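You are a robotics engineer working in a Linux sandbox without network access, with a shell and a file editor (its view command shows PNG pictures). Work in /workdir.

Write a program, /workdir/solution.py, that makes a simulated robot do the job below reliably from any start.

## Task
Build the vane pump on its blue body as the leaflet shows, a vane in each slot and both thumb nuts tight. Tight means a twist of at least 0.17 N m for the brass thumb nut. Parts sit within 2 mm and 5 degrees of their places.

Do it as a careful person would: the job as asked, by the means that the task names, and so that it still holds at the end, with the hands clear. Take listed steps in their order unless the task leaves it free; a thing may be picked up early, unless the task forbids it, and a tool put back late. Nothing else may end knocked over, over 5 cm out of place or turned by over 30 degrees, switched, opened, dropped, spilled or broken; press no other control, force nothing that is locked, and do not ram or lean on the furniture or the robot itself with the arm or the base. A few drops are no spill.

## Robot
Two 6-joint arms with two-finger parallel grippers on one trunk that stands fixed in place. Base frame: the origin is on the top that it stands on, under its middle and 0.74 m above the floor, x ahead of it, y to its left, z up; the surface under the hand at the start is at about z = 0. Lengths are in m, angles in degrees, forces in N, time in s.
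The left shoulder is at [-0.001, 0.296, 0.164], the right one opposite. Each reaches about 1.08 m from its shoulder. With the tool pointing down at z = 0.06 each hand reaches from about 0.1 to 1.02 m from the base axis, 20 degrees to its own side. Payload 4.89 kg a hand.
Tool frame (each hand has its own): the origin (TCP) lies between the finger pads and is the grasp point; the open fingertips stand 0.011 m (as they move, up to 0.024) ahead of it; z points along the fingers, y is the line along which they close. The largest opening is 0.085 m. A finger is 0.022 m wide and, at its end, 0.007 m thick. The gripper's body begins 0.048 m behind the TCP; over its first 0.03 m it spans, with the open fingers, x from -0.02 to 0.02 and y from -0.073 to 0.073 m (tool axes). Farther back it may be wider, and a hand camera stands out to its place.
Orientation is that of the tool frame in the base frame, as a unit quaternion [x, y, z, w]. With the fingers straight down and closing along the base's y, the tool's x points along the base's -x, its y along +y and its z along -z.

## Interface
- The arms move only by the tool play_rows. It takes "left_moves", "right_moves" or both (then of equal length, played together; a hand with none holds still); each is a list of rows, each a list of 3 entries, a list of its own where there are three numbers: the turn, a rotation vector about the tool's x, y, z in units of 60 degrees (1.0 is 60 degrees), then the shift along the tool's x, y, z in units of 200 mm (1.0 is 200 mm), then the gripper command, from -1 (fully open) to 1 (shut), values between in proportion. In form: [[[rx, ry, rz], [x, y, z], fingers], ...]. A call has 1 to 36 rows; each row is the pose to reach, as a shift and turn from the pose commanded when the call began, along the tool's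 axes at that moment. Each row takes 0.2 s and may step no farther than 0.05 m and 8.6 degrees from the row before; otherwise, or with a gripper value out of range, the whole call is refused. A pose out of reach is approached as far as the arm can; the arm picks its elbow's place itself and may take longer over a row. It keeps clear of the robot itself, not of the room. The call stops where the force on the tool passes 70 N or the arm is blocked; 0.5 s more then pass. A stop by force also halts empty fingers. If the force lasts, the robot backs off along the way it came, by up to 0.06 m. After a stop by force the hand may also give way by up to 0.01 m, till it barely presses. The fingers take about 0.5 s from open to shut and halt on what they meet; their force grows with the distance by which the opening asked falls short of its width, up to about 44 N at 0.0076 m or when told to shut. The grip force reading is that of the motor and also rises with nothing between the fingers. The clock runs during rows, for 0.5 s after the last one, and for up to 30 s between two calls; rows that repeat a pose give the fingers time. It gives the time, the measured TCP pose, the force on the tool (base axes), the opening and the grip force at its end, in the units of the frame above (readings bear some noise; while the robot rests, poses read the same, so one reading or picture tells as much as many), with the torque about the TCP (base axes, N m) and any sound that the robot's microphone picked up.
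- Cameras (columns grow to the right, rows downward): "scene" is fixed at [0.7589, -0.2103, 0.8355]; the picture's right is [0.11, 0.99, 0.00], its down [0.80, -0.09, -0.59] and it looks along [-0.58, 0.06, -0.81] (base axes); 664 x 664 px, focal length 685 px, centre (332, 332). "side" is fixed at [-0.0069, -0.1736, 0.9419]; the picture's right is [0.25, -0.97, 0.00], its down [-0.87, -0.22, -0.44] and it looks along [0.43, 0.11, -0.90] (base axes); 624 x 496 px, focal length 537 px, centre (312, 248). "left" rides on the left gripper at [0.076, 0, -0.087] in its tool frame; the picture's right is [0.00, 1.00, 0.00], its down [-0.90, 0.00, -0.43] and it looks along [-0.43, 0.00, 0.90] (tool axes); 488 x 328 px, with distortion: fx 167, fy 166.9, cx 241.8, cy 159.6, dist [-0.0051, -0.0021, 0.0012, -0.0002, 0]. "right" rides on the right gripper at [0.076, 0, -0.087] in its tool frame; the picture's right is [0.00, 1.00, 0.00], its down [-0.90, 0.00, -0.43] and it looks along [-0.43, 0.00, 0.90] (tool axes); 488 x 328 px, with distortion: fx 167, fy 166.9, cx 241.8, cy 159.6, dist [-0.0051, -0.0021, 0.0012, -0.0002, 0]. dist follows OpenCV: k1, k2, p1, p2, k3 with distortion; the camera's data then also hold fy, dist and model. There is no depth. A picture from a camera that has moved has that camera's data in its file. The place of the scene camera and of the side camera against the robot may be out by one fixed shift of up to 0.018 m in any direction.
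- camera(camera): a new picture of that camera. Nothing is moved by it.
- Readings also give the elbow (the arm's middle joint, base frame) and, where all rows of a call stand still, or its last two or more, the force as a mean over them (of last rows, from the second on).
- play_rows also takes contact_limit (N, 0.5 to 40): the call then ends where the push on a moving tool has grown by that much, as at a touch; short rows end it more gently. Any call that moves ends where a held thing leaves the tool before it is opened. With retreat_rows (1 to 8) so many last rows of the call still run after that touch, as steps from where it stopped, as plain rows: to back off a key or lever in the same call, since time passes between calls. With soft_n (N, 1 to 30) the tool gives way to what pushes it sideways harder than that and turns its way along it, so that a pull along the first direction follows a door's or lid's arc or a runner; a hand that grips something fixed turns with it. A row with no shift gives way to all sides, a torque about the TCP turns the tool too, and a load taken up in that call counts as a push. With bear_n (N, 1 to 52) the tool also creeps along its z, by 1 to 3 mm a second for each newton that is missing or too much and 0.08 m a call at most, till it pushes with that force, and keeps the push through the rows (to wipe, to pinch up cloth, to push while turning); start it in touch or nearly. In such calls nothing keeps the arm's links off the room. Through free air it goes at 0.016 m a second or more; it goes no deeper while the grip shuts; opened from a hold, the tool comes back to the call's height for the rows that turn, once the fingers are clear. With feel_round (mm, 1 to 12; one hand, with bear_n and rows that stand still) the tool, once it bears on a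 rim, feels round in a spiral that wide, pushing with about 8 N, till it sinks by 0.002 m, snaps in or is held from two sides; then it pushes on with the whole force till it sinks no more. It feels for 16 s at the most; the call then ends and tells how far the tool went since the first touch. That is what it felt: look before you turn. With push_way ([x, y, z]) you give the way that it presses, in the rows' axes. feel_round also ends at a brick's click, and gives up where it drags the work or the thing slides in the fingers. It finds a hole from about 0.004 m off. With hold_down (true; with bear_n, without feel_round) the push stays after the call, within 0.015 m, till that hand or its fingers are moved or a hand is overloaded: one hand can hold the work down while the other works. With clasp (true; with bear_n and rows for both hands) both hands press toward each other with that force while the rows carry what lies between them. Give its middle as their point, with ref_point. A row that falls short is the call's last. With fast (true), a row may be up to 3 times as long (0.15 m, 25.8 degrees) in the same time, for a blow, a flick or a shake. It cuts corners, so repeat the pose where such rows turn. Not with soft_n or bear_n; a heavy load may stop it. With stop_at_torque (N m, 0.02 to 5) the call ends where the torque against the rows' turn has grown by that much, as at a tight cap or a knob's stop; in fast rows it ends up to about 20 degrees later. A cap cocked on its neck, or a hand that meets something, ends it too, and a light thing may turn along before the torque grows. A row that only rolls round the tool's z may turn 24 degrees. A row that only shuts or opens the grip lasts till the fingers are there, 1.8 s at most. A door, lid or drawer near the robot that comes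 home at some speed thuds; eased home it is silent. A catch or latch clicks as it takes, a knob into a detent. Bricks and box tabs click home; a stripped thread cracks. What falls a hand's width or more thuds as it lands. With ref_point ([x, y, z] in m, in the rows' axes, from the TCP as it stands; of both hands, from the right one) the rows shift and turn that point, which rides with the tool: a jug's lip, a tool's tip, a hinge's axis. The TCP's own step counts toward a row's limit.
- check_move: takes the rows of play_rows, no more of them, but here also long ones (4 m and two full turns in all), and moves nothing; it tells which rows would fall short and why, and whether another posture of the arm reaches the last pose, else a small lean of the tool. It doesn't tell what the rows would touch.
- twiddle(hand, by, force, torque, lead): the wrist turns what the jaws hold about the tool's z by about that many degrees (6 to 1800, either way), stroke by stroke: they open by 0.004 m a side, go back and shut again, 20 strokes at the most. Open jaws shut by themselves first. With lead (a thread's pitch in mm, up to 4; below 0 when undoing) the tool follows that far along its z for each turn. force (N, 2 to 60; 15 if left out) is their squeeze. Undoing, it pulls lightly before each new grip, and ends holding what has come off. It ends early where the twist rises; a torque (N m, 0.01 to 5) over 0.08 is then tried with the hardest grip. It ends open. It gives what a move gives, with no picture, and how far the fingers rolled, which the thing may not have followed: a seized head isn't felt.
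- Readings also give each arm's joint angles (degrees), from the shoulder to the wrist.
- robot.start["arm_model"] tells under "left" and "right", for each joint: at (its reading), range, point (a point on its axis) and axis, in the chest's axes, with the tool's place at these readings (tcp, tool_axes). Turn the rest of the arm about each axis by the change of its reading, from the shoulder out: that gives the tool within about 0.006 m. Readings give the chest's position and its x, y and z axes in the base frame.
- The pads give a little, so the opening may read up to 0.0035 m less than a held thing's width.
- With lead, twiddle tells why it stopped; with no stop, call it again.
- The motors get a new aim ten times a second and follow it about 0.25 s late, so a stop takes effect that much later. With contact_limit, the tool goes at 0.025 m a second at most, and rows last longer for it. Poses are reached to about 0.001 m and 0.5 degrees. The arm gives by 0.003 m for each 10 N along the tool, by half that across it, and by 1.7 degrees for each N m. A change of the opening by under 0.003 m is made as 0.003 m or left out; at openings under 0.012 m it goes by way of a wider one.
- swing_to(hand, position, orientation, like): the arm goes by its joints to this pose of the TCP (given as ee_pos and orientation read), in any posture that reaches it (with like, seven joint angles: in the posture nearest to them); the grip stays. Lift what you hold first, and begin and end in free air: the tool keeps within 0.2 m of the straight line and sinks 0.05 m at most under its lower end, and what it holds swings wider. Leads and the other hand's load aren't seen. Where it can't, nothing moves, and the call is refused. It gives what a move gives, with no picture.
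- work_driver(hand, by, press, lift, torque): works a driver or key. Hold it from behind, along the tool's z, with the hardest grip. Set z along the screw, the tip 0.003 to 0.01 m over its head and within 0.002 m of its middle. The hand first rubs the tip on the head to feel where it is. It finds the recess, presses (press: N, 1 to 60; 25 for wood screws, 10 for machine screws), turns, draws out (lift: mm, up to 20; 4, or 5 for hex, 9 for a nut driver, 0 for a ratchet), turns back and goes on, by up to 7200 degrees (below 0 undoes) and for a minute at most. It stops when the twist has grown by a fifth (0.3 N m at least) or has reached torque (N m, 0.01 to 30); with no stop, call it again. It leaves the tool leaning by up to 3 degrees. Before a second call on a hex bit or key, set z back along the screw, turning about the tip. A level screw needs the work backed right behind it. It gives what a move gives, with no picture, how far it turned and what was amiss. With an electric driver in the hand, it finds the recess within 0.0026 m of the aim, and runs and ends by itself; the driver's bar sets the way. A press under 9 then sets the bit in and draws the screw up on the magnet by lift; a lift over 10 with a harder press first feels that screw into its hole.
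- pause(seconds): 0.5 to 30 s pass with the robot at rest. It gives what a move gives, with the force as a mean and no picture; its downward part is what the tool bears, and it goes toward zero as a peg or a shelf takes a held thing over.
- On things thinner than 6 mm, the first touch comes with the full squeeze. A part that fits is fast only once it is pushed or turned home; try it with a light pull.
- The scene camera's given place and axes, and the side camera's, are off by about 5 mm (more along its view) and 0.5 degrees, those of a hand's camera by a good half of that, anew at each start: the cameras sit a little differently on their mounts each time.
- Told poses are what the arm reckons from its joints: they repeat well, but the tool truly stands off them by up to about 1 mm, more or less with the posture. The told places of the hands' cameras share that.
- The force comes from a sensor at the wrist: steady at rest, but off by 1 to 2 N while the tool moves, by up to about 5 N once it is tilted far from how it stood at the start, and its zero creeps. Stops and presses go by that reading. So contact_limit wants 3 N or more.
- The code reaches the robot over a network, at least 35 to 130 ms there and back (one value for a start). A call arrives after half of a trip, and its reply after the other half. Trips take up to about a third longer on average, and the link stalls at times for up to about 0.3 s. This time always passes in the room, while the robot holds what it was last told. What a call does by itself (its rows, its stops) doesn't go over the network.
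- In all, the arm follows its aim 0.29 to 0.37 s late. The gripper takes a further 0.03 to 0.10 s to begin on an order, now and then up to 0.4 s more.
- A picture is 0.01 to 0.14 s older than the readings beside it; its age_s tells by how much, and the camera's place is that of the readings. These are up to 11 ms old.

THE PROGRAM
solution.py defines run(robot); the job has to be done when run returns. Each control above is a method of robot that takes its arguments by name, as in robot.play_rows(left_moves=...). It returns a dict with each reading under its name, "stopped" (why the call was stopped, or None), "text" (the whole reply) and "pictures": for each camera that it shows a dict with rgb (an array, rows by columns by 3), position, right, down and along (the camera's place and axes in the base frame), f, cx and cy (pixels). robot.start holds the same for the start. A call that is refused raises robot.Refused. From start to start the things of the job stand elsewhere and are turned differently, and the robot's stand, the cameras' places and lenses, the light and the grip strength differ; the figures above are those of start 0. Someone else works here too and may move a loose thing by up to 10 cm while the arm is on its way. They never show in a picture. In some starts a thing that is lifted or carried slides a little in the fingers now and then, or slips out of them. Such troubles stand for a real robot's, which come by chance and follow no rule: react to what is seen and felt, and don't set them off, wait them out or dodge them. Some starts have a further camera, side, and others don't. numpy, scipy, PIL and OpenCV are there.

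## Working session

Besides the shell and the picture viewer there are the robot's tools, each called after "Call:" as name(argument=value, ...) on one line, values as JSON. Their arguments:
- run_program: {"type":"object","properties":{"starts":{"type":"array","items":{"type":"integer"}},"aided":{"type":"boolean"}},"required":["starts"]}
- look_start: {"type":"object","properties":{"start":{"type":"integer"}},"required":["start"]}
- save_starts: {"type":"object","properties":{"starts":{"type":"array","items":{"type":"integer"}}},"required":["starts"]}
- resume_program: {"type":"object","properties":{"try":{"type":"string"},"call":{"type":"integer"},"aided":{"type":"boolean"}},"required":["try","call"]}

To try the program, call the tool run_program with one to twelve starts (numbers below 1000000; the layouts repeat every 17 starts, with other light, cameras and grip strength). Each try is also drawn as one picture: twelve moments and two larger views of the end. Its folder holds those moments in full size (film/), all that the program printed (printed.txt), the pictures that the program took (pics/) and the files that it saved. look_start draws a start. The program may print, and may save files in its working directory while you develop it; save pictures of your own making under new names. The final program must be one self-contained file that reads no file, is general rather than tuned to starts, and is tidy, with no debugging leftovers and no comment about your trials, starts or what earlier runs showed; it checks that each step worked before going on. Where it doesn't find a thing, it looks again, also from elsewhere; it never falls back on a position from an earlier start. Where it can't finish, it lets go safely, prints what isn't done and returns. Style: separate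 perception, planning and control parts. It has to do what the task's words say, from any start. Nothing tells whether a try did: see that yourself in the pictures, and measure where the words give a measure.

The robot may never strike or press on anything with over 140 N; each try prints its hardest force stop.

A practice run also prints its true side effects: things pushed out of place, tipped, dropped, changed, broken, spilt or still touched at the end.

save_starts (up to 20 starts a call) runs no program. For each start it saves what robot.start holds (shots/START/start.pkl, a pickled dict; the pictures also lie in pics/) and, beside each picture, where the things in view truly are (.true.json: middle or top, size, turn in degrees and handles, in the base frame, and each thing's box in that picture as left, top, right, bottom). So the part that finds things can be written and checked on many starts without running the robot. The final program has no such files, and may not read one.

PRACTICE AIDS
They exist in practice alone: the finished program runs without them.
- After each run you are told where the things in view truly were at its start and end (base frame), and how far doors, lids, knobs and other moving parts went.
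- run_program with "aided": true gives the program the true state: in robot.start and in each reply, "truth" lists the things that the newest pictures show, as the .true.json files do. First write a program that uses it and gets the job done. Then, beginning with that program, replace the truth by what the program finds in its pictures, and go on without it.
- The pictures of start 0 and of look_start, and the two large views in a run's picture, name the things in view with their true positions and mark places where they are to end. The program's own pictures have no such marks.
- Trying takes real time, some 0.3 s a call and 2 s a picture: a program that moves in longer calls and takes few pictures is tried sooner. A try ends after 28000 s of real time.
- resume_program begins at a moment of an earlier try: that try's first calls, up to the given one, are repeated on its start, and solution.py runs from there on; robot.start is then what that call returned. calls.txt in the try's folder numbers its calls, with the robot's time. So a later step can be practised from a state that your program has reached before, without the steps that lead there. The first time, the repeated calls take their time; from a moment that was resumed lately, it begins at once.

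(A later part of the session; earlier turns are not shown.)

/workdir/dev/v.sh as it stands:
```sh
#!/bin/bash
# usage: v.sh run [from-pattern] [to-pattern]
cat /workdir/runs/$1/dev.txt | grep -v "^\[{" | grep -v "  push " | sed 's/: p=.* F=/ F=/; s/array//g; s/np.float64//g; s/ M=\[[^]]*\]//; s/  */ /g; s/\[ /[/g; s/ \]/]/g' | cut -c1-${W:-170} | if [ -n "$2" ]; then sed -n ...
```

View /tmp/a.png

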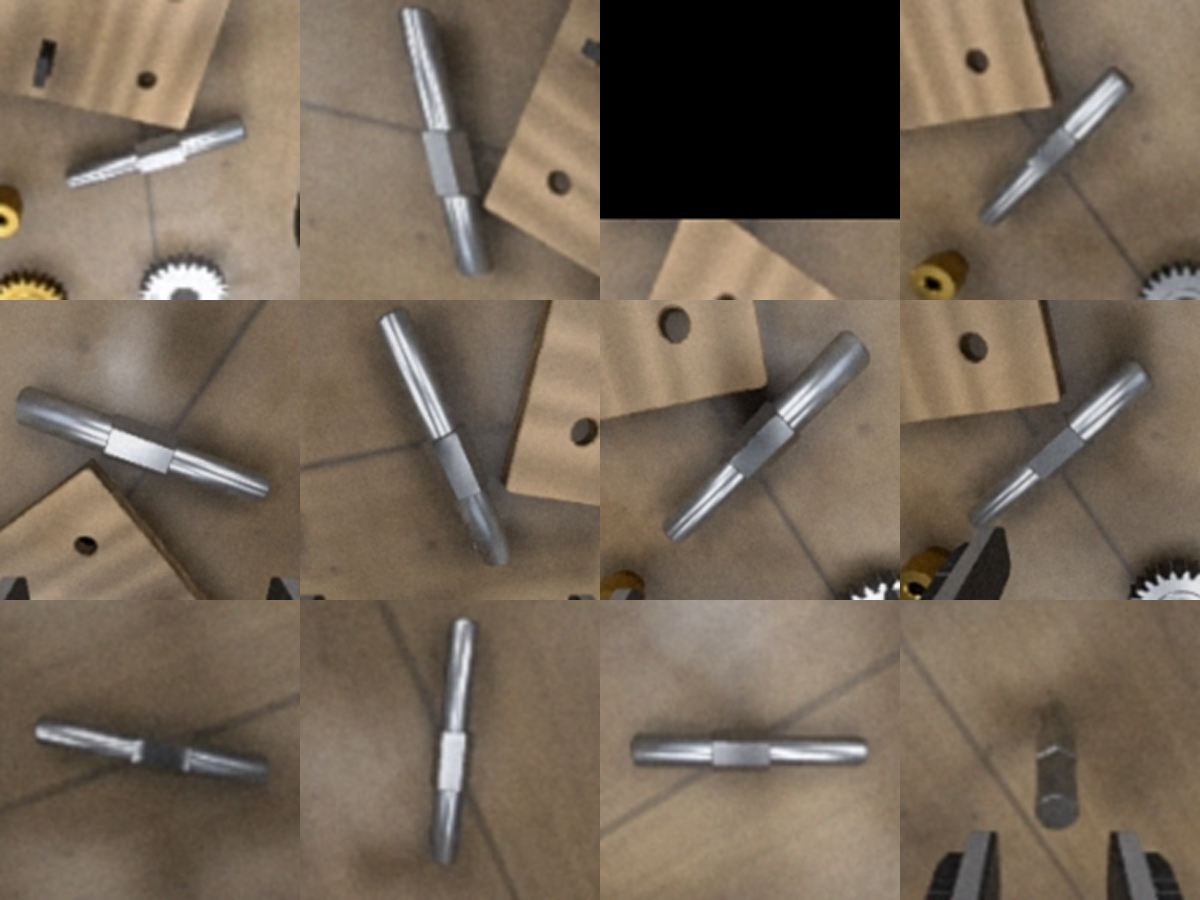

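```bash
cd /workdir/dev && W=250 ./v.sh 031_start5 "== shaft" | grep -v "check \|slot \|holder\|opened\|last " | head -48; echo; W=250 ./v.sh 031_start14 "== dowel 2" | grep -v "check \|slot \|holder\|opened\|last " | head -60
```

```text
== shaft 
 plan right grasp [0. 0. 100.5] [120. -0. 0.] w 12.0 goal [289.66 53.51 8.] [-90.06 0. 0.] drop 0 leans 0 0
 located 41 [253.21 -140.25 0.] [-81.9 0. 0.] 0.73 417 T d=[1.2 0.6 0.] yaw=-0 tilt=0
 376.0 r shut F=[-0.1 0.9 -0.2] w=11.9 g=43.5 
 in hand 42 T d=[0.3 1.5 -0.] yaw=-0 tilt=0
DROPPED shaft 0.26
 383.3 r TROUBLE injected drop F=[0.4 0.3 0.1] w=0.0 g=30.5 
== shaft recover
 stock [284. -91.] [43, 44, 45]
 fits shaft [43, 44, 45] [([303, -135, 47], 13, 0.48, 191), ([309, -133, 62], 180, 0.26, 162), ([306, -130, 62], 0, 0.2, 177), ([251, 14, 55], 0, 0.16, 184)] T [([303, -133, 53], 12)]
 fits shaft [46, 47, 48] [([293, -111, 62], 180, 0.11, 131), ([305, -132, 62], 180, 0.09, 161), ([291, -108, 62], 0, 0.09, 162), ([305, -131, 62], 0, 0.09, 176)] T [([303, -133, 53], 12)]
 stock [284. -91.] [49, 50, 51]
 fits shaft [49, 50, 51] [([302, -134, 51], 11, 0.54, 187), ([303, -135, 48], 13, 0.5, 194), ([309, -133, 62], 180, 0.23, 165), ([306, -131, 62], 0, 0.21, 178)] T [([303, -133, 53], 12)]
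 fits shaft [52, 53, 54] [([304, -130, 62], 0, 0.1, 181), ([291, -107, 62], 0, 0.09, 165), ([313, -121, 62], 0, 0.09, 164), ([305, -132, 62], 180, 0.09, 162)] T [([303, -133, 53], 12)]
 stock [290. -246.] [55, 56, 57]
 fits shaft [55, 56, 57] [([307, -143, 62], 0, 0.27, 187), ([308, -142, 62], 180, 0.22, 171), ([289, -125, 62], 180, 0.21, 181), ([267, -397, 48], 180, 0.21, 198)] T [([303, -133, 53], 12)]
 stock [150. -96.] [58, 59, 60]
 fits shaft [58, 59, 60] [([294, -133, 62], 0, 0.35, 186), ([293, -133, 62], 180, 0.32, 180), ([298, 16, 88], 180, 0.12, 189), ([296, -2, 88], 180, 0.11, 233)] T [([303, -133, 53], 12)]
 fits shaft [61, 62, 63] [([303, -134, 60], 3, 0.2, 169), ([303, -134, 62], 0, 0.2, 172), ([307, -133, 62], 180, 0.17, 168), ([307, -133, 63], 179, 0.12, 169)] T [([303, -133, 53], 12)]
 stock [430. -96.] [64, 65, 66]
 fits shaft [64, 65, 66] [([302, -134, 51], 12, 0.59, 193), ([498, -71, 8], 90, 0.38, 279), ([498, -73, 7], 91, 0.33, 281), ([499, -52, 8], 90, 0.32, 260)] T [([303, -133, 53], 12)]
 fits shaft [67, 68, 69] [([307, -137, 62], 180, 0.1, 152), ([309, -99, 62], 180, 0.1, 173), ([305, -130, 62], 180, 0.09, 153), ([284, -108, 62], 0, 0.09, 179)] T [([303, -133, 53], 12)]
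 fits shaft [70, 71, 72] [([498, -72, 8], 90, 0.32, 275), ([499, -36, 8], 90, 0.29, 280), ([498, -72, 6], 90, 0.29, 275), ([497, -102, 8], 90, 0.26, 283)] T [([303, -133, 53], 12)]
 fits shaft [73, 74, 75] [([499, -43, 8], 90, 0.28, 275), ([499, -64, 8], 90, 0.26, 280), ([499, -43, 6], 90, 0.25, 275), ([501, -6, 8], 90, 0.23, 278)] T [([303, -133, 53], 12)]
 stock [290. 54.] [76, 77, 78]
 fits shaft [76, 77, 78] [([281, 48, 47], 90, 0.23, 276), ([261, -207, 62], 0, 0.21, 116), ([280, 40, 88], 0, 0.2, 134), ([278, 40, 88], 3, 0.17, 140)] T [([303, -133, 53], 12)]
 stock [430. -246.] [79, 80, 81]
 fits shaft [79, 80, 81] [([532, -94, 8], 90, 0.41, 97), ([545, -85, 8], 90, 0.41, 97), ([533, -93, 8], 92, 0.37, 98), ([548, -83, 10], 94, 0.36, 92)] T [([303, -133, 53], 12)]
 fits shaft [82, 83, 84] [([498, -82, 8], 90, 0.31, 277), ([498, -101, 8], 90, 0.29, 281), ([499, -63, 8], 90, 0.27, 276), ([533, -114, 48], 180, 0.22, 135)] T [([303, -133, 53], 12)]
 fits shaft [85, 86, 87] [([495, -423, 8], 90, 0.36, 287), ([495, -423, 6], 91, 0.33, 284), ([508, -410, 48], 0, 0.27, 163), ([503, -402, 48], 180, 0.27, 135)] T [([303, -133, 53], 12)]
 stock [150. -246.] [88, 89]
 fits shaft [88, 89] [([298, -142, 62], 0, 0.28, 179), ([213, -405, 48], 0, 0.25, 114), ([211, -402, 48], 4, 0.19, 116), ([191, -367, 48], 0, 0.17, 98)] T [([303, -133, 53], 12)]
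 => [495.21 -471.32 7.5] [89.9 90. 0.] 0.36 T d=[-192.3 290.3 45.5] yaw=16 tilt=12
 pinches {'left': 2, 'right': 24} spots 0
 pinches {'left': 2, 'right': 24} spots 0
 713.5 r TROUBLE the shaft is out of reach F=[0.5 0.8 0.2] w=84.7 g=0.0 
== shaft recover
 stock [495. -423.] [90, 91, 92]
 fits shaft [90, 91, 92] [([495, -440, 8], 90, 0.39, 279), ([495, -423, 8], 90, 0.3, 278), ([495, -423, 6], 89, 0.23, 279), ([517, -457, 48], 0, 0.25, 189)] T [([303, -133, 53], 12)]
 fits shaft [93, 94, 95] [([495, -440, 8], 90, 0.32, 280), ([495, -424, 8], 90, 0.24, 274), ([502, -470, 48], 180, 0.3, 149), ([495, -440, 6], 88, 0.27, 282)] T [([303, -133, 53], 12)]
 stock [495. -423.] [96, 97, 98]
 fits shaft [96, 97, 98] [([495, -443, 8], 90, 0.36, 278), ([495, -431, 8], 90, 0.28, 278), ([517, -457, 48], 0, 0.27, 190), ([516, -455, 49], 4, 0.23, 202)] T [([303, -133, 53], 12)]
 fits shaft [99, 100, 101] [([495, -462, 8], 90, 0.32, 280), ([495, -440, 8], 90, 0.32, 283), ([495, -423, 8], 90, 0.23, 275), ([495, -462, 6], 90, 0.27, 277)] T [([303, -133, 53], 12)]
 stock [284. -91.] [102, 103, 104]
 fits shaft [102, 103, 104] [([302, -134, 51], 12, 0.56, 186), ([303, -135, 51], 10, 0.54, 187), ([309, -134, 62], 180, 0.28, 165), ([306, -131, 62], 0, 0.22, 178)] T [([303, -133, 53], 12)]
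 fits shaft [105, 106, 107] [([291, -105, 62], 0, 0.09, 169), ([304, -130, 62], 180, 0.09, 161), ([309, -138, 62], 180, 0.09, 159), ([304, -129, 62], 0, 0.09, 175)] T [([303, -133, 53], 12)]
 stock [290. -246.] [108, 109, 110]
 fits shaft [108, 109, 110] [([307, -143, 62], 0, 0.3, 184), ([308, -134, 60], 176, 0.26, 144), ([308, -139, 62], 180, 0.22, 175), ([287, -107, 62], 0, 0.18, 184)] T [([303, -133, 53], 12)]

== dowel 2 
 stock [277. -127.] [39, 40, 41]
 fits dowel [39, 40, 41] [([277, -122, 8], 78, 0.59, 146), ([282, -107, 11], 90, 0.39, 142), ([275, -130, 4], 90, 0.38, 146), ([281, -108, 11], 82, 0.38, 140)] T [([277, -124, 8], 78), ([333, -29, 50], 0)]
 fits dowel [42, 43, 44] [([277, -123, 11], 90, 0.41, 138), ([276, -128, 4], 90, 0.4, 137), ([274, -128, 11], 90, 0.37, 140), ([281, -110, 11], 90, 0.29, 138)] T [([277, -124, 8], 78), ([333, -29, 50], 0)]
 stock [150. -194.] [45, 46, 47]
 fits dowel [45, 46, 47] [([278, -123, 9], 76, 0.65, 144), ([281, -111, 11], 80, 0.5, 146), ([281, -111, 11], 80, 0.5, 146), ([281, -111, 11], 79, 0.49, 146)] T [([277, -124, 8], 78), ([333, -29, 50], 0)]
 fits dowel [48, 49, 50] [([276, -128, 4], 90, 0.42, 135), ([277, -123, 11], 90, 0.42, 138), ([281, -110, 11], 90, 0.31, 138), ([283, -107, 11], 90, 0.27, 137)] T [([277, -124, 8], 78), ([333, -29, 50], 0)]
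 stock [290. -344.] [51, 52, 53]
 fits dowel [51, 52, 53] [([234, -498, 24], 0, 0.3, 86), ([243, -484, 24], 0, 0.23, 96), ([243, -485, 23], 1, 0.17, 97), ([269, -192, 38], 0, 0.15, 78)] T [([277, -124, 8], 78), ([333, -29, 50], 0)]
 stock [150. -44.] [54, 55, 56]
 fits dowel [54, 55, 56] [([283, -108, 11], 90, 0.5, 91), ([277, -136, 4], 90, 0.34, 96), ([250, -94, 32], 0, 0.2, 79), ([252, -97, 30], 9, 0.12, 72)] T [([277, -124, 8], 78), ([333, -29, 50], 0)]
 fits dowel [57, 58, 59] [([278, -122, 11], 90, 0.49, 140), ([276, -127, 11], 90, 0.43, 140), ([282, -110, 11], 90, 0.36, 141), ([274, -133, 4], 90, 0.35, 143)] T [([277, -124, 8], 78), ([333, -29, 50], 0)]
 => [270.98 -145.02 11.27] [73.15 90. 0.] 0.49 T d=[-0.9 -2. -3.3] yaw=-0 tilt=78
 pinches {'left': 40, 'right': 37} spots 8
 plan left grasp [-15.05 0. 18.26] [-0. 35. 180.] w 7.8 goal [360. -203.87 48.] [-30. 0. 180.] drop 0.0 leans 55 35
 526.6 l shut F=[1.5 -1.6 3.3] w=8.0 g=38.6 
 548.6 l set down [0.2 0.21 3.11] [0.02 0.07 0.] F=[0.6 0.2 0.8] w=8.0 g=38.9 
 stock [360. -204.] [60, 61, 62]
 fits dowel [60, 61, 62] [([384, -222, 4], 90, 0.7, 145), ([384, -222, 5], 89, 0.67, 145), ([512, -182, 4], 90, 0.3, 99), ([279, -254, 38], 0, 0.3, 92)] T [([384, -222, 4], 90), ([333, -29, 50], 0)]
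 fits dowel [63, 64, 65] [([351, -189, 4], 90, 0.18, 142), ([365, -193, 24], 0, 0.06, 108), ([366, -193, 25], 2, 0.02, 110)] T [([332, -177, 4], 90), ([333, -29, 50], 0)]
 fits dowel [66, 67, 68] [([521, -210, 4], 90, 0.34, 143), ([520, -168, 25], 24, 0.27, 131), ([510, -150, 24], 0, 0.25, 88), ([512, -150, 24], 4, 0.24, 85)] T [([332, -177, 4], 90), ([333, -29, 50], 0)]
 fits dowel [69, 70, 71] [([313, -275, 24], 0, 0.11, 104), ([289, -260, 38], 0, 0.11, 99), ([312, -281, 24], 0, 0.1, 98), ([295, -281, 38], 0, 0.09, 111)] T [([332, -177, 4], 90), ([333, -29, 50], 0)]
 fits shaft [60, 61, 62] [([511, -173, 8], 90, 0.31, 189), ([352, -104, 56], 0, 0.31, 101), ([515, -157, 47], 176, 0.28, 149), ([512, -174, 7], 92, 0.28, 182)] T [([275, -255, 53], 12)]
 fits shaft [72, 73, 74] [([508, -160, 8], 90, 0.22, 274), ([518, -158, 48], 0, 0.22, 187), ([533, -152, 48], 0, 0.21, 176), ([513, -177, 8], 90, 0.2, 288)] T [([275, -255, 53], 12)]
 fits shaft [75, 76, 77] [([318, -105, 15], 90, 0.23, 254), ([348, -108, 48], 180, 0.17, 118), ([349, -80, 56], 0, 0.16, 98), ([346, -98, 56], 0, 0.16, 124)] T [([275, -255, 53], 12)]
== dowel 2 
 stock [360. -204.] [78, 79, 80]
 fits dowel [78, 79, 80] [([332, -177, 4], 90, 0.72, 143), ([332, -177, 5], 90, 0.69, 143), ([516, -127, 24], 8, 0.25, 71), ([279, -255, 38], 0, 0.23, 94)] T [([332, -177, 4], 90), ([333, -29, 50], 0)]
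 fits dowel [81, 82, 83] [([331, -177, 4], 90, 0.52, 140), ([339, -182, 4], 90, 0.41, 140), ([324, -172, 4], 90, 0.39, 137), ([316, -166, 4], 90, 0.28, 140)] T [([332, -177, 4], 90), ([333, -29, 50], 0)]
 fits shaft [78, 79, 80] [([513, -180, 8], 90, 0.32, 185), ([353, -108, 56], 0, 0.29, 110), ([513, -180, 7], 90, 0.28, 183), ([515, -157, 47], 176, 0.27, 149)] T [([275, -255, 53], 12)]
 fits shaft [84, 85, 86] [([517, -158, 47], 178, 0.22, 180), ([509, -163, 8], 90, 0.22, 275), ([506, -149, 8], 90, 0.22, 288), ([518, -158, 48], 180, 0.22, 173)] T [([275, -255, 53], 12)]
 fits shaft [87, 88, 89] [([349, -80, 56], 0, 0.14, 63), ([348, -77, 55], 4, 0.13, 67), ([348, -81, 55], 180, 0.13, 35), ([332, -113, 48], 180, 0.12, 118)] T [([275, -255, 53], 12)]
 => [350.87 -191.34 3.77] [144.56 90. 0.] 0.52 T d=[0.7 0.4 0.2] yaw=0 tilt=90
 pinches {'left': 78, 'right': 78} spots 8
 plan left grasp [-23.06 0. 29.03] [180. 55. 0.] w 7.8 goal [360. -205.22 0.] [60. 0. 0.] drop 0.0 leans 35 55
 835.9 l shut F=[0.2 0.7 1.] w=8.0 g=38.5 
 848.5 l set down [-0.44 -0.76 34.4] [-0.06 0.57 -0.21] F=[1.7 -1.2 3.3] w=8.0 g=38.5 ["stopped in row 5 (left hand): the force on the tool changed by as much as was asked; the commanded pose now lies on the row's line, as far along as the tool got"]
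 stock [360. -205.] [90, 91, 92]
 fits shaft [90, 91, 92] [([512, -177, 8], 90, 0.33, 184), ([352, -106, 55], 0, 0.29, 100), ([505, -144, 8], 90, 0.27, 190), ([514, -157, 47], 177, 0.27, 148)] T [([275, -256, 53], 12)]
 fits shaft [93, 94, 95] [([506, -149, 8], 90, 0.24, 284), ([510, -166, 8], 90, 0.23, 274), ([517, -158, 47], 178, 0.22, 175), ([518, -158, 48], 180, 0.22, 171)] T [([275, -256, 53], 12)]
 fits shaft [96, 97, 98] [([349, -79, 56], 180, 0.18, 39), ([348, -80, 56], 0, 0.18, 66), ([349, -79, 56], 179, 0.15, 43), ([332, -119, 48], 180, 0.15, 107)] T [([275, -256, 53], 12)]
== dowel 2 
 plan left grasp [0. 0. 58.47] [-90. -0. 0.] w 7.8 goal [252.98 -71.41 26.] [30.05 0. 0.] drop 0 leans 0 0
 located 99 [360.94 -205.29 0.] [60. 0. 0.] 0.72 31 T d=[-0.9 0.3 0.] yaw=0 tilt=0
 located 100 [361.21 -205.18 0.] [60. 0. 0.] 0.79 65 T d=[-1.2 0.2 0.] yaw=0 tilt=0
 940.8 l shut F=[0.1 -0.6 1.] w=8.0 g=38.7 
 in hand 101 T d=[-1.1 0.5 0.1] yaw=-0 tilt=0
 in hand 102 T d=[-0.1 0.3 -0.] yaw=0 tilt=0
 before entry False [0.05 0.07 15.65] [-0.15 0.38 -0.18]
 958.2 l inserted foot [0.09 -0.07 12.05] [-0.15 0.38 -0.18] F=[0.6 -0.5 0.8] w=8.0 g=38.9 
 1012.6 l pressed, proud -1.67 F=[0.4 0.3 1.3] w=0.0 g=29.2 
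 inspected 103 [-0.17 0.17 0.] [0. 0. 0.] 0.54 25 T d=[-1. 0.4 0.] yaw=-0 tilt=2
== shaft 
 stock [268. -250.] [104, 105, 106]
 fits shaft [104, 105, 106] [([275, -256, 53], 10, 0.53, 183), ([282, -261, 62], 0, 0.28, 163), ([279, -258, 62], 5, 0.26, 182), ([276, -257, 62], 180, 0.25, 138)] T [([275, -256, 53], 12)]
 fits shaft [107, 108, 109] [([274, -259, 62], 0, 0.1, 181), ([281, -258, 62], 180, 0.09, 158), ([280, -258, 61], 177, 0.08, 163), ([306, -255, 62], 0, 0.06, 158)] T [([275, -256, 53], 12)]
 stock [290. -345.] [110, 111, 112]
 fits shaft [110, 111, 112] [([283, -269, 62], 180, 0.19, 185), ([274, -499, 48], 0, 0.18, 206), ([283, -269, 62], 0, 0.17, 195), ([333, -421, 48], 0, 0.13, 240)] T [([275, -256, 53], 12)]
 stock [150. -195.] [113, 114, 115]
 fits shaft [113, 114, 115] [([70, -307, 48], 180, 0.14, 162), ([245, -81, 88], 0, 0.12, 56), ([230, -103, 56], 0, 0.1, 147), ([247, -100, 55], 0, 0.09, 170)] T [([275, -256, 53], 12)]
```

```bash
cd /workdir/dev && W=250 ./v.sh 031_start3 "== cam ring" | grep -v "check \|slot \|holder\|opened" | head -24; W=200 ./v.sh 031_start10 | grep -B12 -A22 "is stuck" | grep -v "check \|slot \|holder"; grep -n "force" /workdir/runs/031_start10/dev.txt | cut -c1-400 | head
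```

```text
== cam ring 
 plan left grasp [0.55 1.75 25.02] [72.5 8. 0.] w 80.0 goal [290.1 554.61 40.] [-90.14 0. 0.] drop 0 leans 8 8
 located 71 [52.62 662.19 0.] [63.44 0. 0.] 0.78 448 T d=[-0.2 -0.4 0.] yaw=1 tilt=0
 located 72 [52.32 662.45 0.] [63.45 0. 0.] 0.76 880 T d=[0.1 -0.7 0.] yaw=1 tilt=0
 723.0 l shut F=[0.7 -0.6 2.7] w=80.0 g=35.5 
 in hand 73 [0.01 -0.05 0.] [0.07 0. 0.] 0.78 374 T d=[0.1 -0.7 -0.1] yaw=1 tilt=0
DROPPED cam ring 0.26
 730.6 l TROUBLE injected drop F=[-0.9 0.6 -0.3] w=0.0 g=28.8 
== cam ring recover
 stock [112. 636.] [74, 75, 76]
 last cam ring [53. 663.] 0.12 1336
 fits cam ring [74, 75, 76] [([67, 640, 13], 0, 0.15, 1336), ([84, 657, 13], 0, 0.15, 1344), ([88, 641, 13], 0, 0.15, 1349), ([274, 575, 53], 0, 0.12, 522)] T [([61, 658, 13], 0)]
 stock [112. 636.] [77, 78, 79]
 last cam ring [52. 663.] 0.12 1335
 fits cam ring [77, 78, 79] [([84, 657, 13], 0, 0.16, 1344), ([67, 641, 13], 0, 0.16, 1337), ([88, 641, 13], 0, 0.13, 1350), ([66, 643, 14], 3, 0.13, 1324)] T [([61, 658, 13], 0)]
 stock [150. 555.] [80, 81]
 last cam ring [52. 663.] 0.12 651
 fits cam ring [80, 81] [([68, 637, 13], 0, 0.16, 665), ([84, 657, 13], 0, 0.12, 750), ([119, 702, 13], 0, 0.08, 893), ([120, 702, 15], 1, 0.03, 893)] T [([61, 658, 13], 0)]
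 stock [290. 705.] [82, 83, 84]
 last cam ring [55. 662.] 0.07 275
 fits cam ring [82, 83, 84] [] T [([61, 658, 13], 0)]
 stock [290. 555.] [85, 86, 87]
 last cam ring [52. 663.] 0.19 580
 fits cam ring [85, 86, 87] [] T [([61, 658, 13], 0)]
 1517.2 r shut F=[0.4 0.5 -0.5] w=4.8 g=42.0 
 in hand 152 T d=[-1.3 -0.4 -0.3] yaw=0 tilt=1
 in hand 153 T d=[-1.7 -0.5 0.1] yaw=-0 tilt=1
 before entry False [0.09 0.54 27.46] [-0.51 -0.18 0.51]
 1531.3 r inserted foot [-0.11 0.08 11.66] [-0.51 -0.18 0.51] F=[-0.6 0.1 0.1] w=4.8 g=41.8 
 1532.4 r opened F=[-1. 0.2 -0.5] w=16.8 g=0.1 
 1549.5 r pressed, proud 0.78 F=[-0.1 1. -1.1] w=0.0 g=36.2 
 inspected 154 [0.18 -0.18 0.] [-0.06 0. 0.] 0.75 21 T d=[-1.5 -0.3 0.] yaw=2 tilt=0
== vane 6 
 pinches {'left': 47, 'right': 85} spots 8
 plan right grasp [0. 21.15 -6.74] [-90. 35. -180.] w 14.8 goal [360. -244.81 26.] [-120. 0. -180.] drop 0.0 leans 55 35
 1569.2 r shut F=[0.1 -1.5 0.9] w=14.8 g=44.7 
 1570.0 r TROUBLE the vane is stuck F=[1.5 -0.3 -1.8] w=14.8 g=44.8 ['stops so far: 1, the hardest at 94 N', 'stopped in row 1 (right hand): the force on the tool passed its limit at 94 N (the reading
== vane 6 recover
 1572.8 r set down [0.11 0.04 -0.84] [-0.55 0.49 0.37] F=[1. -0.2 -1.] w=14.8 g=45.3 ['stops so far: 1, the hardest at 94 N', "stopped in row 2 (right hand): the force on the tool changed by as much a
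 1573.9 r opened F=[0.6 -0.8 -1.8] w=26.4 g=0.1 ['stops so far: 1, the hardest at 94 N']
 stock [350. -234.] [155, 156, 157]
 fits vane [155, 156, 157] [([351, -234, 2], 90, 0.82, 175), ([354, -239, 2], 90, 0.44, 175), ([258, -109, 21], 13, 0.22, 155), ([291, -55, 68], 90, 0.22, 114)] T [([349, -234, 3], 90)]
 fits vane [158, 159, 160] [([351, -234, 2], 90, 0.85, 168), ([351, -234, 3], 93, 0.8, 175), ([353, -237, 2], 93, 0.43, 175), ([354, -239, 2], 90, 0.39, 176)] T [([349, -234, 3], 90)]
 => [342.64 -223.72 2.45] [37.66 0. 90.] 0.85 T d=[-1.6 0. 0.5] yaw=0 tilt=90
 pinches {'left': 47, 'right': 83} spots 8
 plan right grasp [0. 21.15 -6.74] [-90. 35. -180.] w 14.8 goal [360. -244.81 26.] [-120. 0. -180.] drop 0.0 leans 55 35
 1646.1 r shut F=[0.5 -1.1 -0.1] w=14.5 g=44.4 ['stops so far: 1, the hardest at 94 N']
 1667.4 r set down [-0.06 0.05 0.15] [-0.03 -0.28 0.26] F=[0.3 0. -0.9] w=14.5 g=45.2 ['stops so far: 1, the hardest at 94 N']
 1668.5 r opened F=[0.1 0.4 -1.2] w=26.4 g=0.1 ['stops so far: 1, the hardest at 94 N']
 stock [360. -245.] [161, 162, 163]
190:  661.2 r inserted foot [-0.05  0.49 -0.2 ] [-0.06  0.36  0.07]: p=[241.59 -44.98 108.33] yaw=60.26 F=[ 0.1 -0.3 -0.4] M=[ 0.04  0.06 -0.01] w=12.1 g=44.4 ["stopped in row 14 (right hand): the force on the tool changed by as much as was asked; the commanded pose now lies on the row's line, as far along as the tool got"]
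207:  706.8 r inserted foot [-0.38 -0.18 31.17] [-0.24  0.58 -0.43]: p=[241.34 -44.96  95.19] yaw=-105.11 F=[ 0.3  0.3 -7.5] M=[ 0.07 -0.02  0.11] w=79.6 g=44.0 ["stopped in row 9 (right hand): the force on the tool changed by as much as was asked; the commanded pose now lies on the row's line, as far along as the tool got"]
462: 1570.0 r TROUBLE the vane is stuck: p=[ 338.94 -216.91   24.98] yaw=125.61 F=[ 1.5 -0.3 -1.8] M=[-0.2  -0.06 -0.19] w=14.8 g=44.8 ['stops so far: 1, the hardest at 94 N', 'stopped in row 1 (right hand): the force on the tool passed its limit at 94 N (the readings are from after the stop); the commanded pose is now the measured one']
464: 1572.8 r set down [ 0.11  0.04 -0.84] [-0.55  0.49  0.37]: p=[ 338.64 -216.81   23.68] yaw=125.49 F=[ 1.  -0.2 -1. ] M=[-0.18 -0.12 -0.11] w=14.8 g=45.3 ['stops so far: 1, the hardest at 94 N', "stopped in row 2 (right hand): the force on the tool changed by as much as was asked; the commanded pose now lies on the row's line, as far along as the tool got"]
528: 1833.0 r inserted foot [-0.39  0.21  0.56] [-0.35 -0.12 -0.23]: p=[241.5  -44.64 103.47] yaw=149.62 F=[-0.1 -0.1 -1.1] M=[ 0.06 -0.01 -0.03] w=28.1 g=44.7 ['stops so far: 1, the hardest at 94 N', "stopped in row 16 (right hand): the force on the tool changed by as much as was asked; the commanded pose now lies on the row's line, as far along as the tool got"]
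579: 2034.0 r inserted foot [ 0.22 -0.05  7.63] [0.14 0.22 0.05]: p=[255.94 -87.84 116.18] yaw=30.27 F=[-0.2  0.2 -0.1] M=[-0.01  0.04 -0.04] w=21.3 g=44.4 ['stops so far: 1, the hardest at 94 N', "stopped in row 5 (right hand): the force on the tool changed by as much as was asked; the commanded pose now lies on the row's line, as far along as the tool got"]
622: 2355.0 r inserted foot [-0.14  0.33  7.61] [0.31 0.09 0.09]: p=[224.81  -2.67 116.65] yaw=60.67 F=[ 1.3  0.3 -0.2] M=[0.03 0.11 0.  ] w=20.7 g=45.2 ['stops so far: 1, the hardest at 94 N', "stopped in row 5 (right hand): the force on the tool changed by as much as was asked; the commanded pose now lies on the row's line, as far along as the tool got"]
```

```bash
cd /workdir/dev && grep -n "1569.2 r shut\|1646.1 r shut" /workdir/runs/031_start10/dev.txt | cut -c1-200; W=200 ./v.sh 031_start7 | grep -B5 -A3 "isn't between" | grep -v "check \|slot \|holder"; for s in 7 10; do W=160 ./v.sh 031_start$s "== shaft" "== vane 1" | grep "==\|inserted\|borne\|felt\|shut\|inspected\|plan\|=>"; done;  W=260 ./v.sh 031_start5 | grep -B8 -A3 "was stopped in row 6" | grep -v "check \|slot \|holder"
```

```text
461: 1569.2 r shut: p=[ 337.84 -216.91   25.78] yaw=125.68 F=[ 0.1 -1.5  0.9] M=[ 0.07 -0.01 -0.02] w=14.8 g=44.7 
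480: 1646.1 r shut: p=[ 339.33 -218.38   23.7 ] yaw=127.56 F=[ 0.5 -1.1 -0.1] M=[ 0.03 -0.03 -0.03] w=14.5 g=44.4 ['stops so far: 1, the hardest at 94 N']
 plan right grasp [0. 0. 40.41] [180. -0. 0.] w 4.9 goal [290.98 34.89 40.] [-89.87 0. 0.] drop 12 leans 0 0
 located 93 [298.91 -125.99 0.] [-111.24 0. 0.] 0.64 398 T d=[8.2 -9.7 -1.] yaw=-25 tilt=90
 located 94 [298.81 -125.5 0.] [-111.42 0. 0.] 0.6 379 T d=[8.1 -10.1 -1.] yaw=-25 tilt=90
 879.3 r shut F=[0.7 -0.5 -0.2] w=0.0 g=24.9 
 879.3 r TROUBLE the vane isn't between the fingers F=[0.7 -0.5 -0.2] w=0.0 g=24.9 
== vane 1 recover
 880.4 r opened F=[0.5 -0.4 -0.3] w=16.7 g=0.1 
 stock [309. -78.] [95, 96, 97]
== shaft 
 plan right grasp [0. 0. 100.5] [150. -0. 0.] w 12.0 goal [290.94 55.09 8.] [-89.87 0. 0.] drop 0 leans 0 0
 370.2 r shut F=[0.2 0.4 -0.2] w=12.1 g=34.1 
== shaft recover
 => [315.18 -165.03 21.5] [62.95 90. 0.] 0.55 T d=[-2. 1.3 -0.5] yaw=-29 tilt=90
 plan right grasp [-18.03 0. 57.71] [-0. -35. 0.] w 16.5 goal [160. -104.91 0.] [120. 0. 0.] drop 0.0 leans 55 35
 568.0 r shut F=[-0.8 -1.5 1.5] w=17.0 g=34.1 
== shaft 
 plan right grasp [0. 0. 100.5] [-60. -0. 0.] w 12.0 goal [290.94 55.09 8.] [90.13 0. 0.] drop 0 leans 0 0
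 613.1 r shut F=[0.1 -0.3 -0.1] w=12.1 g=34.1 
 628.4 r inserted foot [0. -0.13 0.25] [0.11 0.19 -0.17] F=[0.2 -1.1 0.1] w=12.1 g=34.0 ["stopped in row 14 (right hand): the force on the tool changed by as mu
 inspected 67 [0.08 0.1 0.] [0.24 0. 0.] 0.54 57 T d=[-0.9 -0.1 0.] yaw=1 tilt=0
== cam ring 
 plan right grasp [0. 0. 25.15] [-107.5 -0. 0.] w 80.0 goal [290.94 55.09 40.] [-89.87 0. 0.] drop 0 leans 0 0
 659.9 r shut F=[-0.6 -1.2 0.3] w=80.0 g=34.3 
 675.2 r inserted foot [-0.09 -0.23 0.67] [0.31 -0.13 0.19] F=[-0.6 -0.4 -5.6] w=80.0 g=33.7 ["stopped in row 19 (right hand): the force on the tool changed by 
 inspected 72 [-0.21 0.26 0.] [-0.04 0. 0.] 0.71 357 T d=[-0.7 -0.1 0.] yaw=-0 tilt=0
== rotor 
 plan right grasp [0. 0. 38.53] [30. -0. 0.] w 53.4 goal [290.94 55.09 40.] [30.13 0. 0.] drop 10 leans 0 0
 711.7 r shut F=[0.6 -0.4 -0.8] w=53.6 g=33.7 
== rotor recover
 => [202.57 259.25 0.] [30.87 0. 0.] 0.76 T d=[-0.6 -0.2 0.] yaw=0 tilt=0
 plan right grasp [0. 0. 38.53] [30. -0. 0.] w 53.4 goal [290.94 55.09 40.] [30.13 0. 0.] drop 10 leans 0 0
 792.6 r shut F=[0.9 -1.6 2.5] w=53.6 g=33.9 
 806.2 r inserted foot [0.29 -0.03 10.33] [0.53 -0.33 0.11] F=[0.3 -0.5 -3.9] w=53.6 g=34.2 
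 inspected 86 [-0.58 -0.1 0.] [0.17 0. 0.] 0.85 191 T d=[-0.9 -0.1 0.] yaw=-0 tilt=0
== vane 1 
== shaft 
 plan right grasp [0. 0. 100.5] [90. -0. 0.] w 12.0 goal [241.02 -44.81 8.] [-29.98 0. 0.] drop 0 leans 0 0
 610.8 r shut F=[0.6 -0.2 0.2] w=12.1 g=44.9 
== shaft recover
 plan right grasp [0. 0. 100.5] [90. -0. 0.] w 12.0 goal [241.02 -44.81 8.] [-29.98 0. 0.] drop 0 leans 0 0
 646.4 r shut F=[-0.2 0.3 0.] w=12.1 g=44.4 
 661.2 r inserted foot [-0.05 0.49 -0.2] [-0.06 0.36 0.07] F=[0.1 -0.3 -0.4] w=12.1 g=44.4 ["stopped in row 14 (right hand): the force on the tool changed by as
 inspected 73 [-0.04 0.05 0.] [0.28 0. 0.] 0.51 58 T d=[-1. -0.2 0.] yaw=2 tilt=0
== cam ring 
 plan right grasp [0. 0. 25.15] [-15. 0. 0.] w 80.0 goal [241.02 -44.81 40.] [-89.98 0. 0.] drop 0 leans 0 0
 691.5 r shut F=[-0.4 -1.2 2.3] w=80.1 g=44.4 
 706.8 r inserted foot [-0.38 -0.18 31.17] [-0.24 0.58 -0.43] F=[0.3 0.3 -7.5] w=79.6 g=44.0 ["stopped in row 9 (right hand): the force on the tool changed by a
 711.5 r borne foot [0.32 -0.68 4.47] [-0.33 0.58 -0.43] F=[0. 0.2 -5.5] w=80.1 g=44.5 
 723.7 r felt round foot [-0.23 -0.66 -0.43] [0.34 -0.24 -0.37] F=[-0.8 -1.2 -3.4] w=79.6 g=44.4 
 inspected 78 [-0.18 0.11 0.] [0.01 0. 0.] 0.69 375 T d=[-0.8 -0.2 0.] yaw=-0 tilt=0
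== rotor 
 plan right grasp [0. 0. 38.53] [-30. 0. -0.] w 53.4 goal [241.02 -44.81 40.] [90.02 0. 0.] drop 10 leans 0 0
 762.5 r shut F=[-0.8 -0.3 -0.9] w=53.6 g=44.9 
== rotor recover
 plan right grasp [0. 0. 38.53] [-30. 0. -0.] w 53.4 goal [241.02 -44.81 40.] [90.02 0. 0.] drop 10 leans 0 0
 804.9 r shut F=[-0.4 -1.4 -0.4] w=53.6 g=44.4 
 818.9 r inserted foot [0.16 -0.22 10.16] [-0.49 -0.3 -0.42] F=[0.5 -0.7 -3.7] w=53.6 g=44.7 
 inspected 89 [0.26 -0.13 0.] [-0.77 0. 0.] 0.81 192 T d=[-1. 0.8 0.] yaw=-1 tilt=0
== vane 1 
 fits shaft [961, 962, 963] [([289, -526, 48], 180, 0.29, 163), ([240, -541, 8], 90, 0.26, 177), ([319, -358, 48], 0, 0.19, 188), ([324, -367, 48], 0, 0.18, 189)] T [([303, -127, 53], 12)]
 fits shaft [964, 965, 966] [([261, -501, 8], 90, 0.27, 278), ([260, -500, 7], 91, 0.22, 277), ([255, -544, 8], 90, 0.18, 270), ([291, -546, 48], 0, 0.16, 196)] T [([303, -127, 53], 12)]
 last cover [343. 251.] 0.0 0
 fits cover [961, 962, 963] [([280, -534, 12], 0, 0.26, 777), ([296, -534, 12], 0, 0.21, 735), ([239, -436, 12], 0, 0.14, 1014), ([258, -429, 12], 0, 0.11, 1067)] T [([243, 276, 13], 0)]
 stock [430. 354.] [967, 968, 969]
 fits shaft [967, 968, 969] [([273, 405, 8], 90, 0.41, 227), ([282, 318, 48], 0, 0.28, 178), ([285, 319, 48], 180, 0.22, 179), ([281, 318, 48], 1, 0.21, 173)] T [([303, -127, 53], 12)]
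 6969.3 r TROUBLE the right arm was stopped in row 6 (left hand): the arm was blocked (upper arm on something outside); the commanded pose is now the measured one F=[1.4 -2.9 0.9] w=85.8 g=0.1 ['the left upper arm leant on something, up to 35 N', 'stops so far
== shaft recover
 stock [482. 127.] [972, 973, 974]
```

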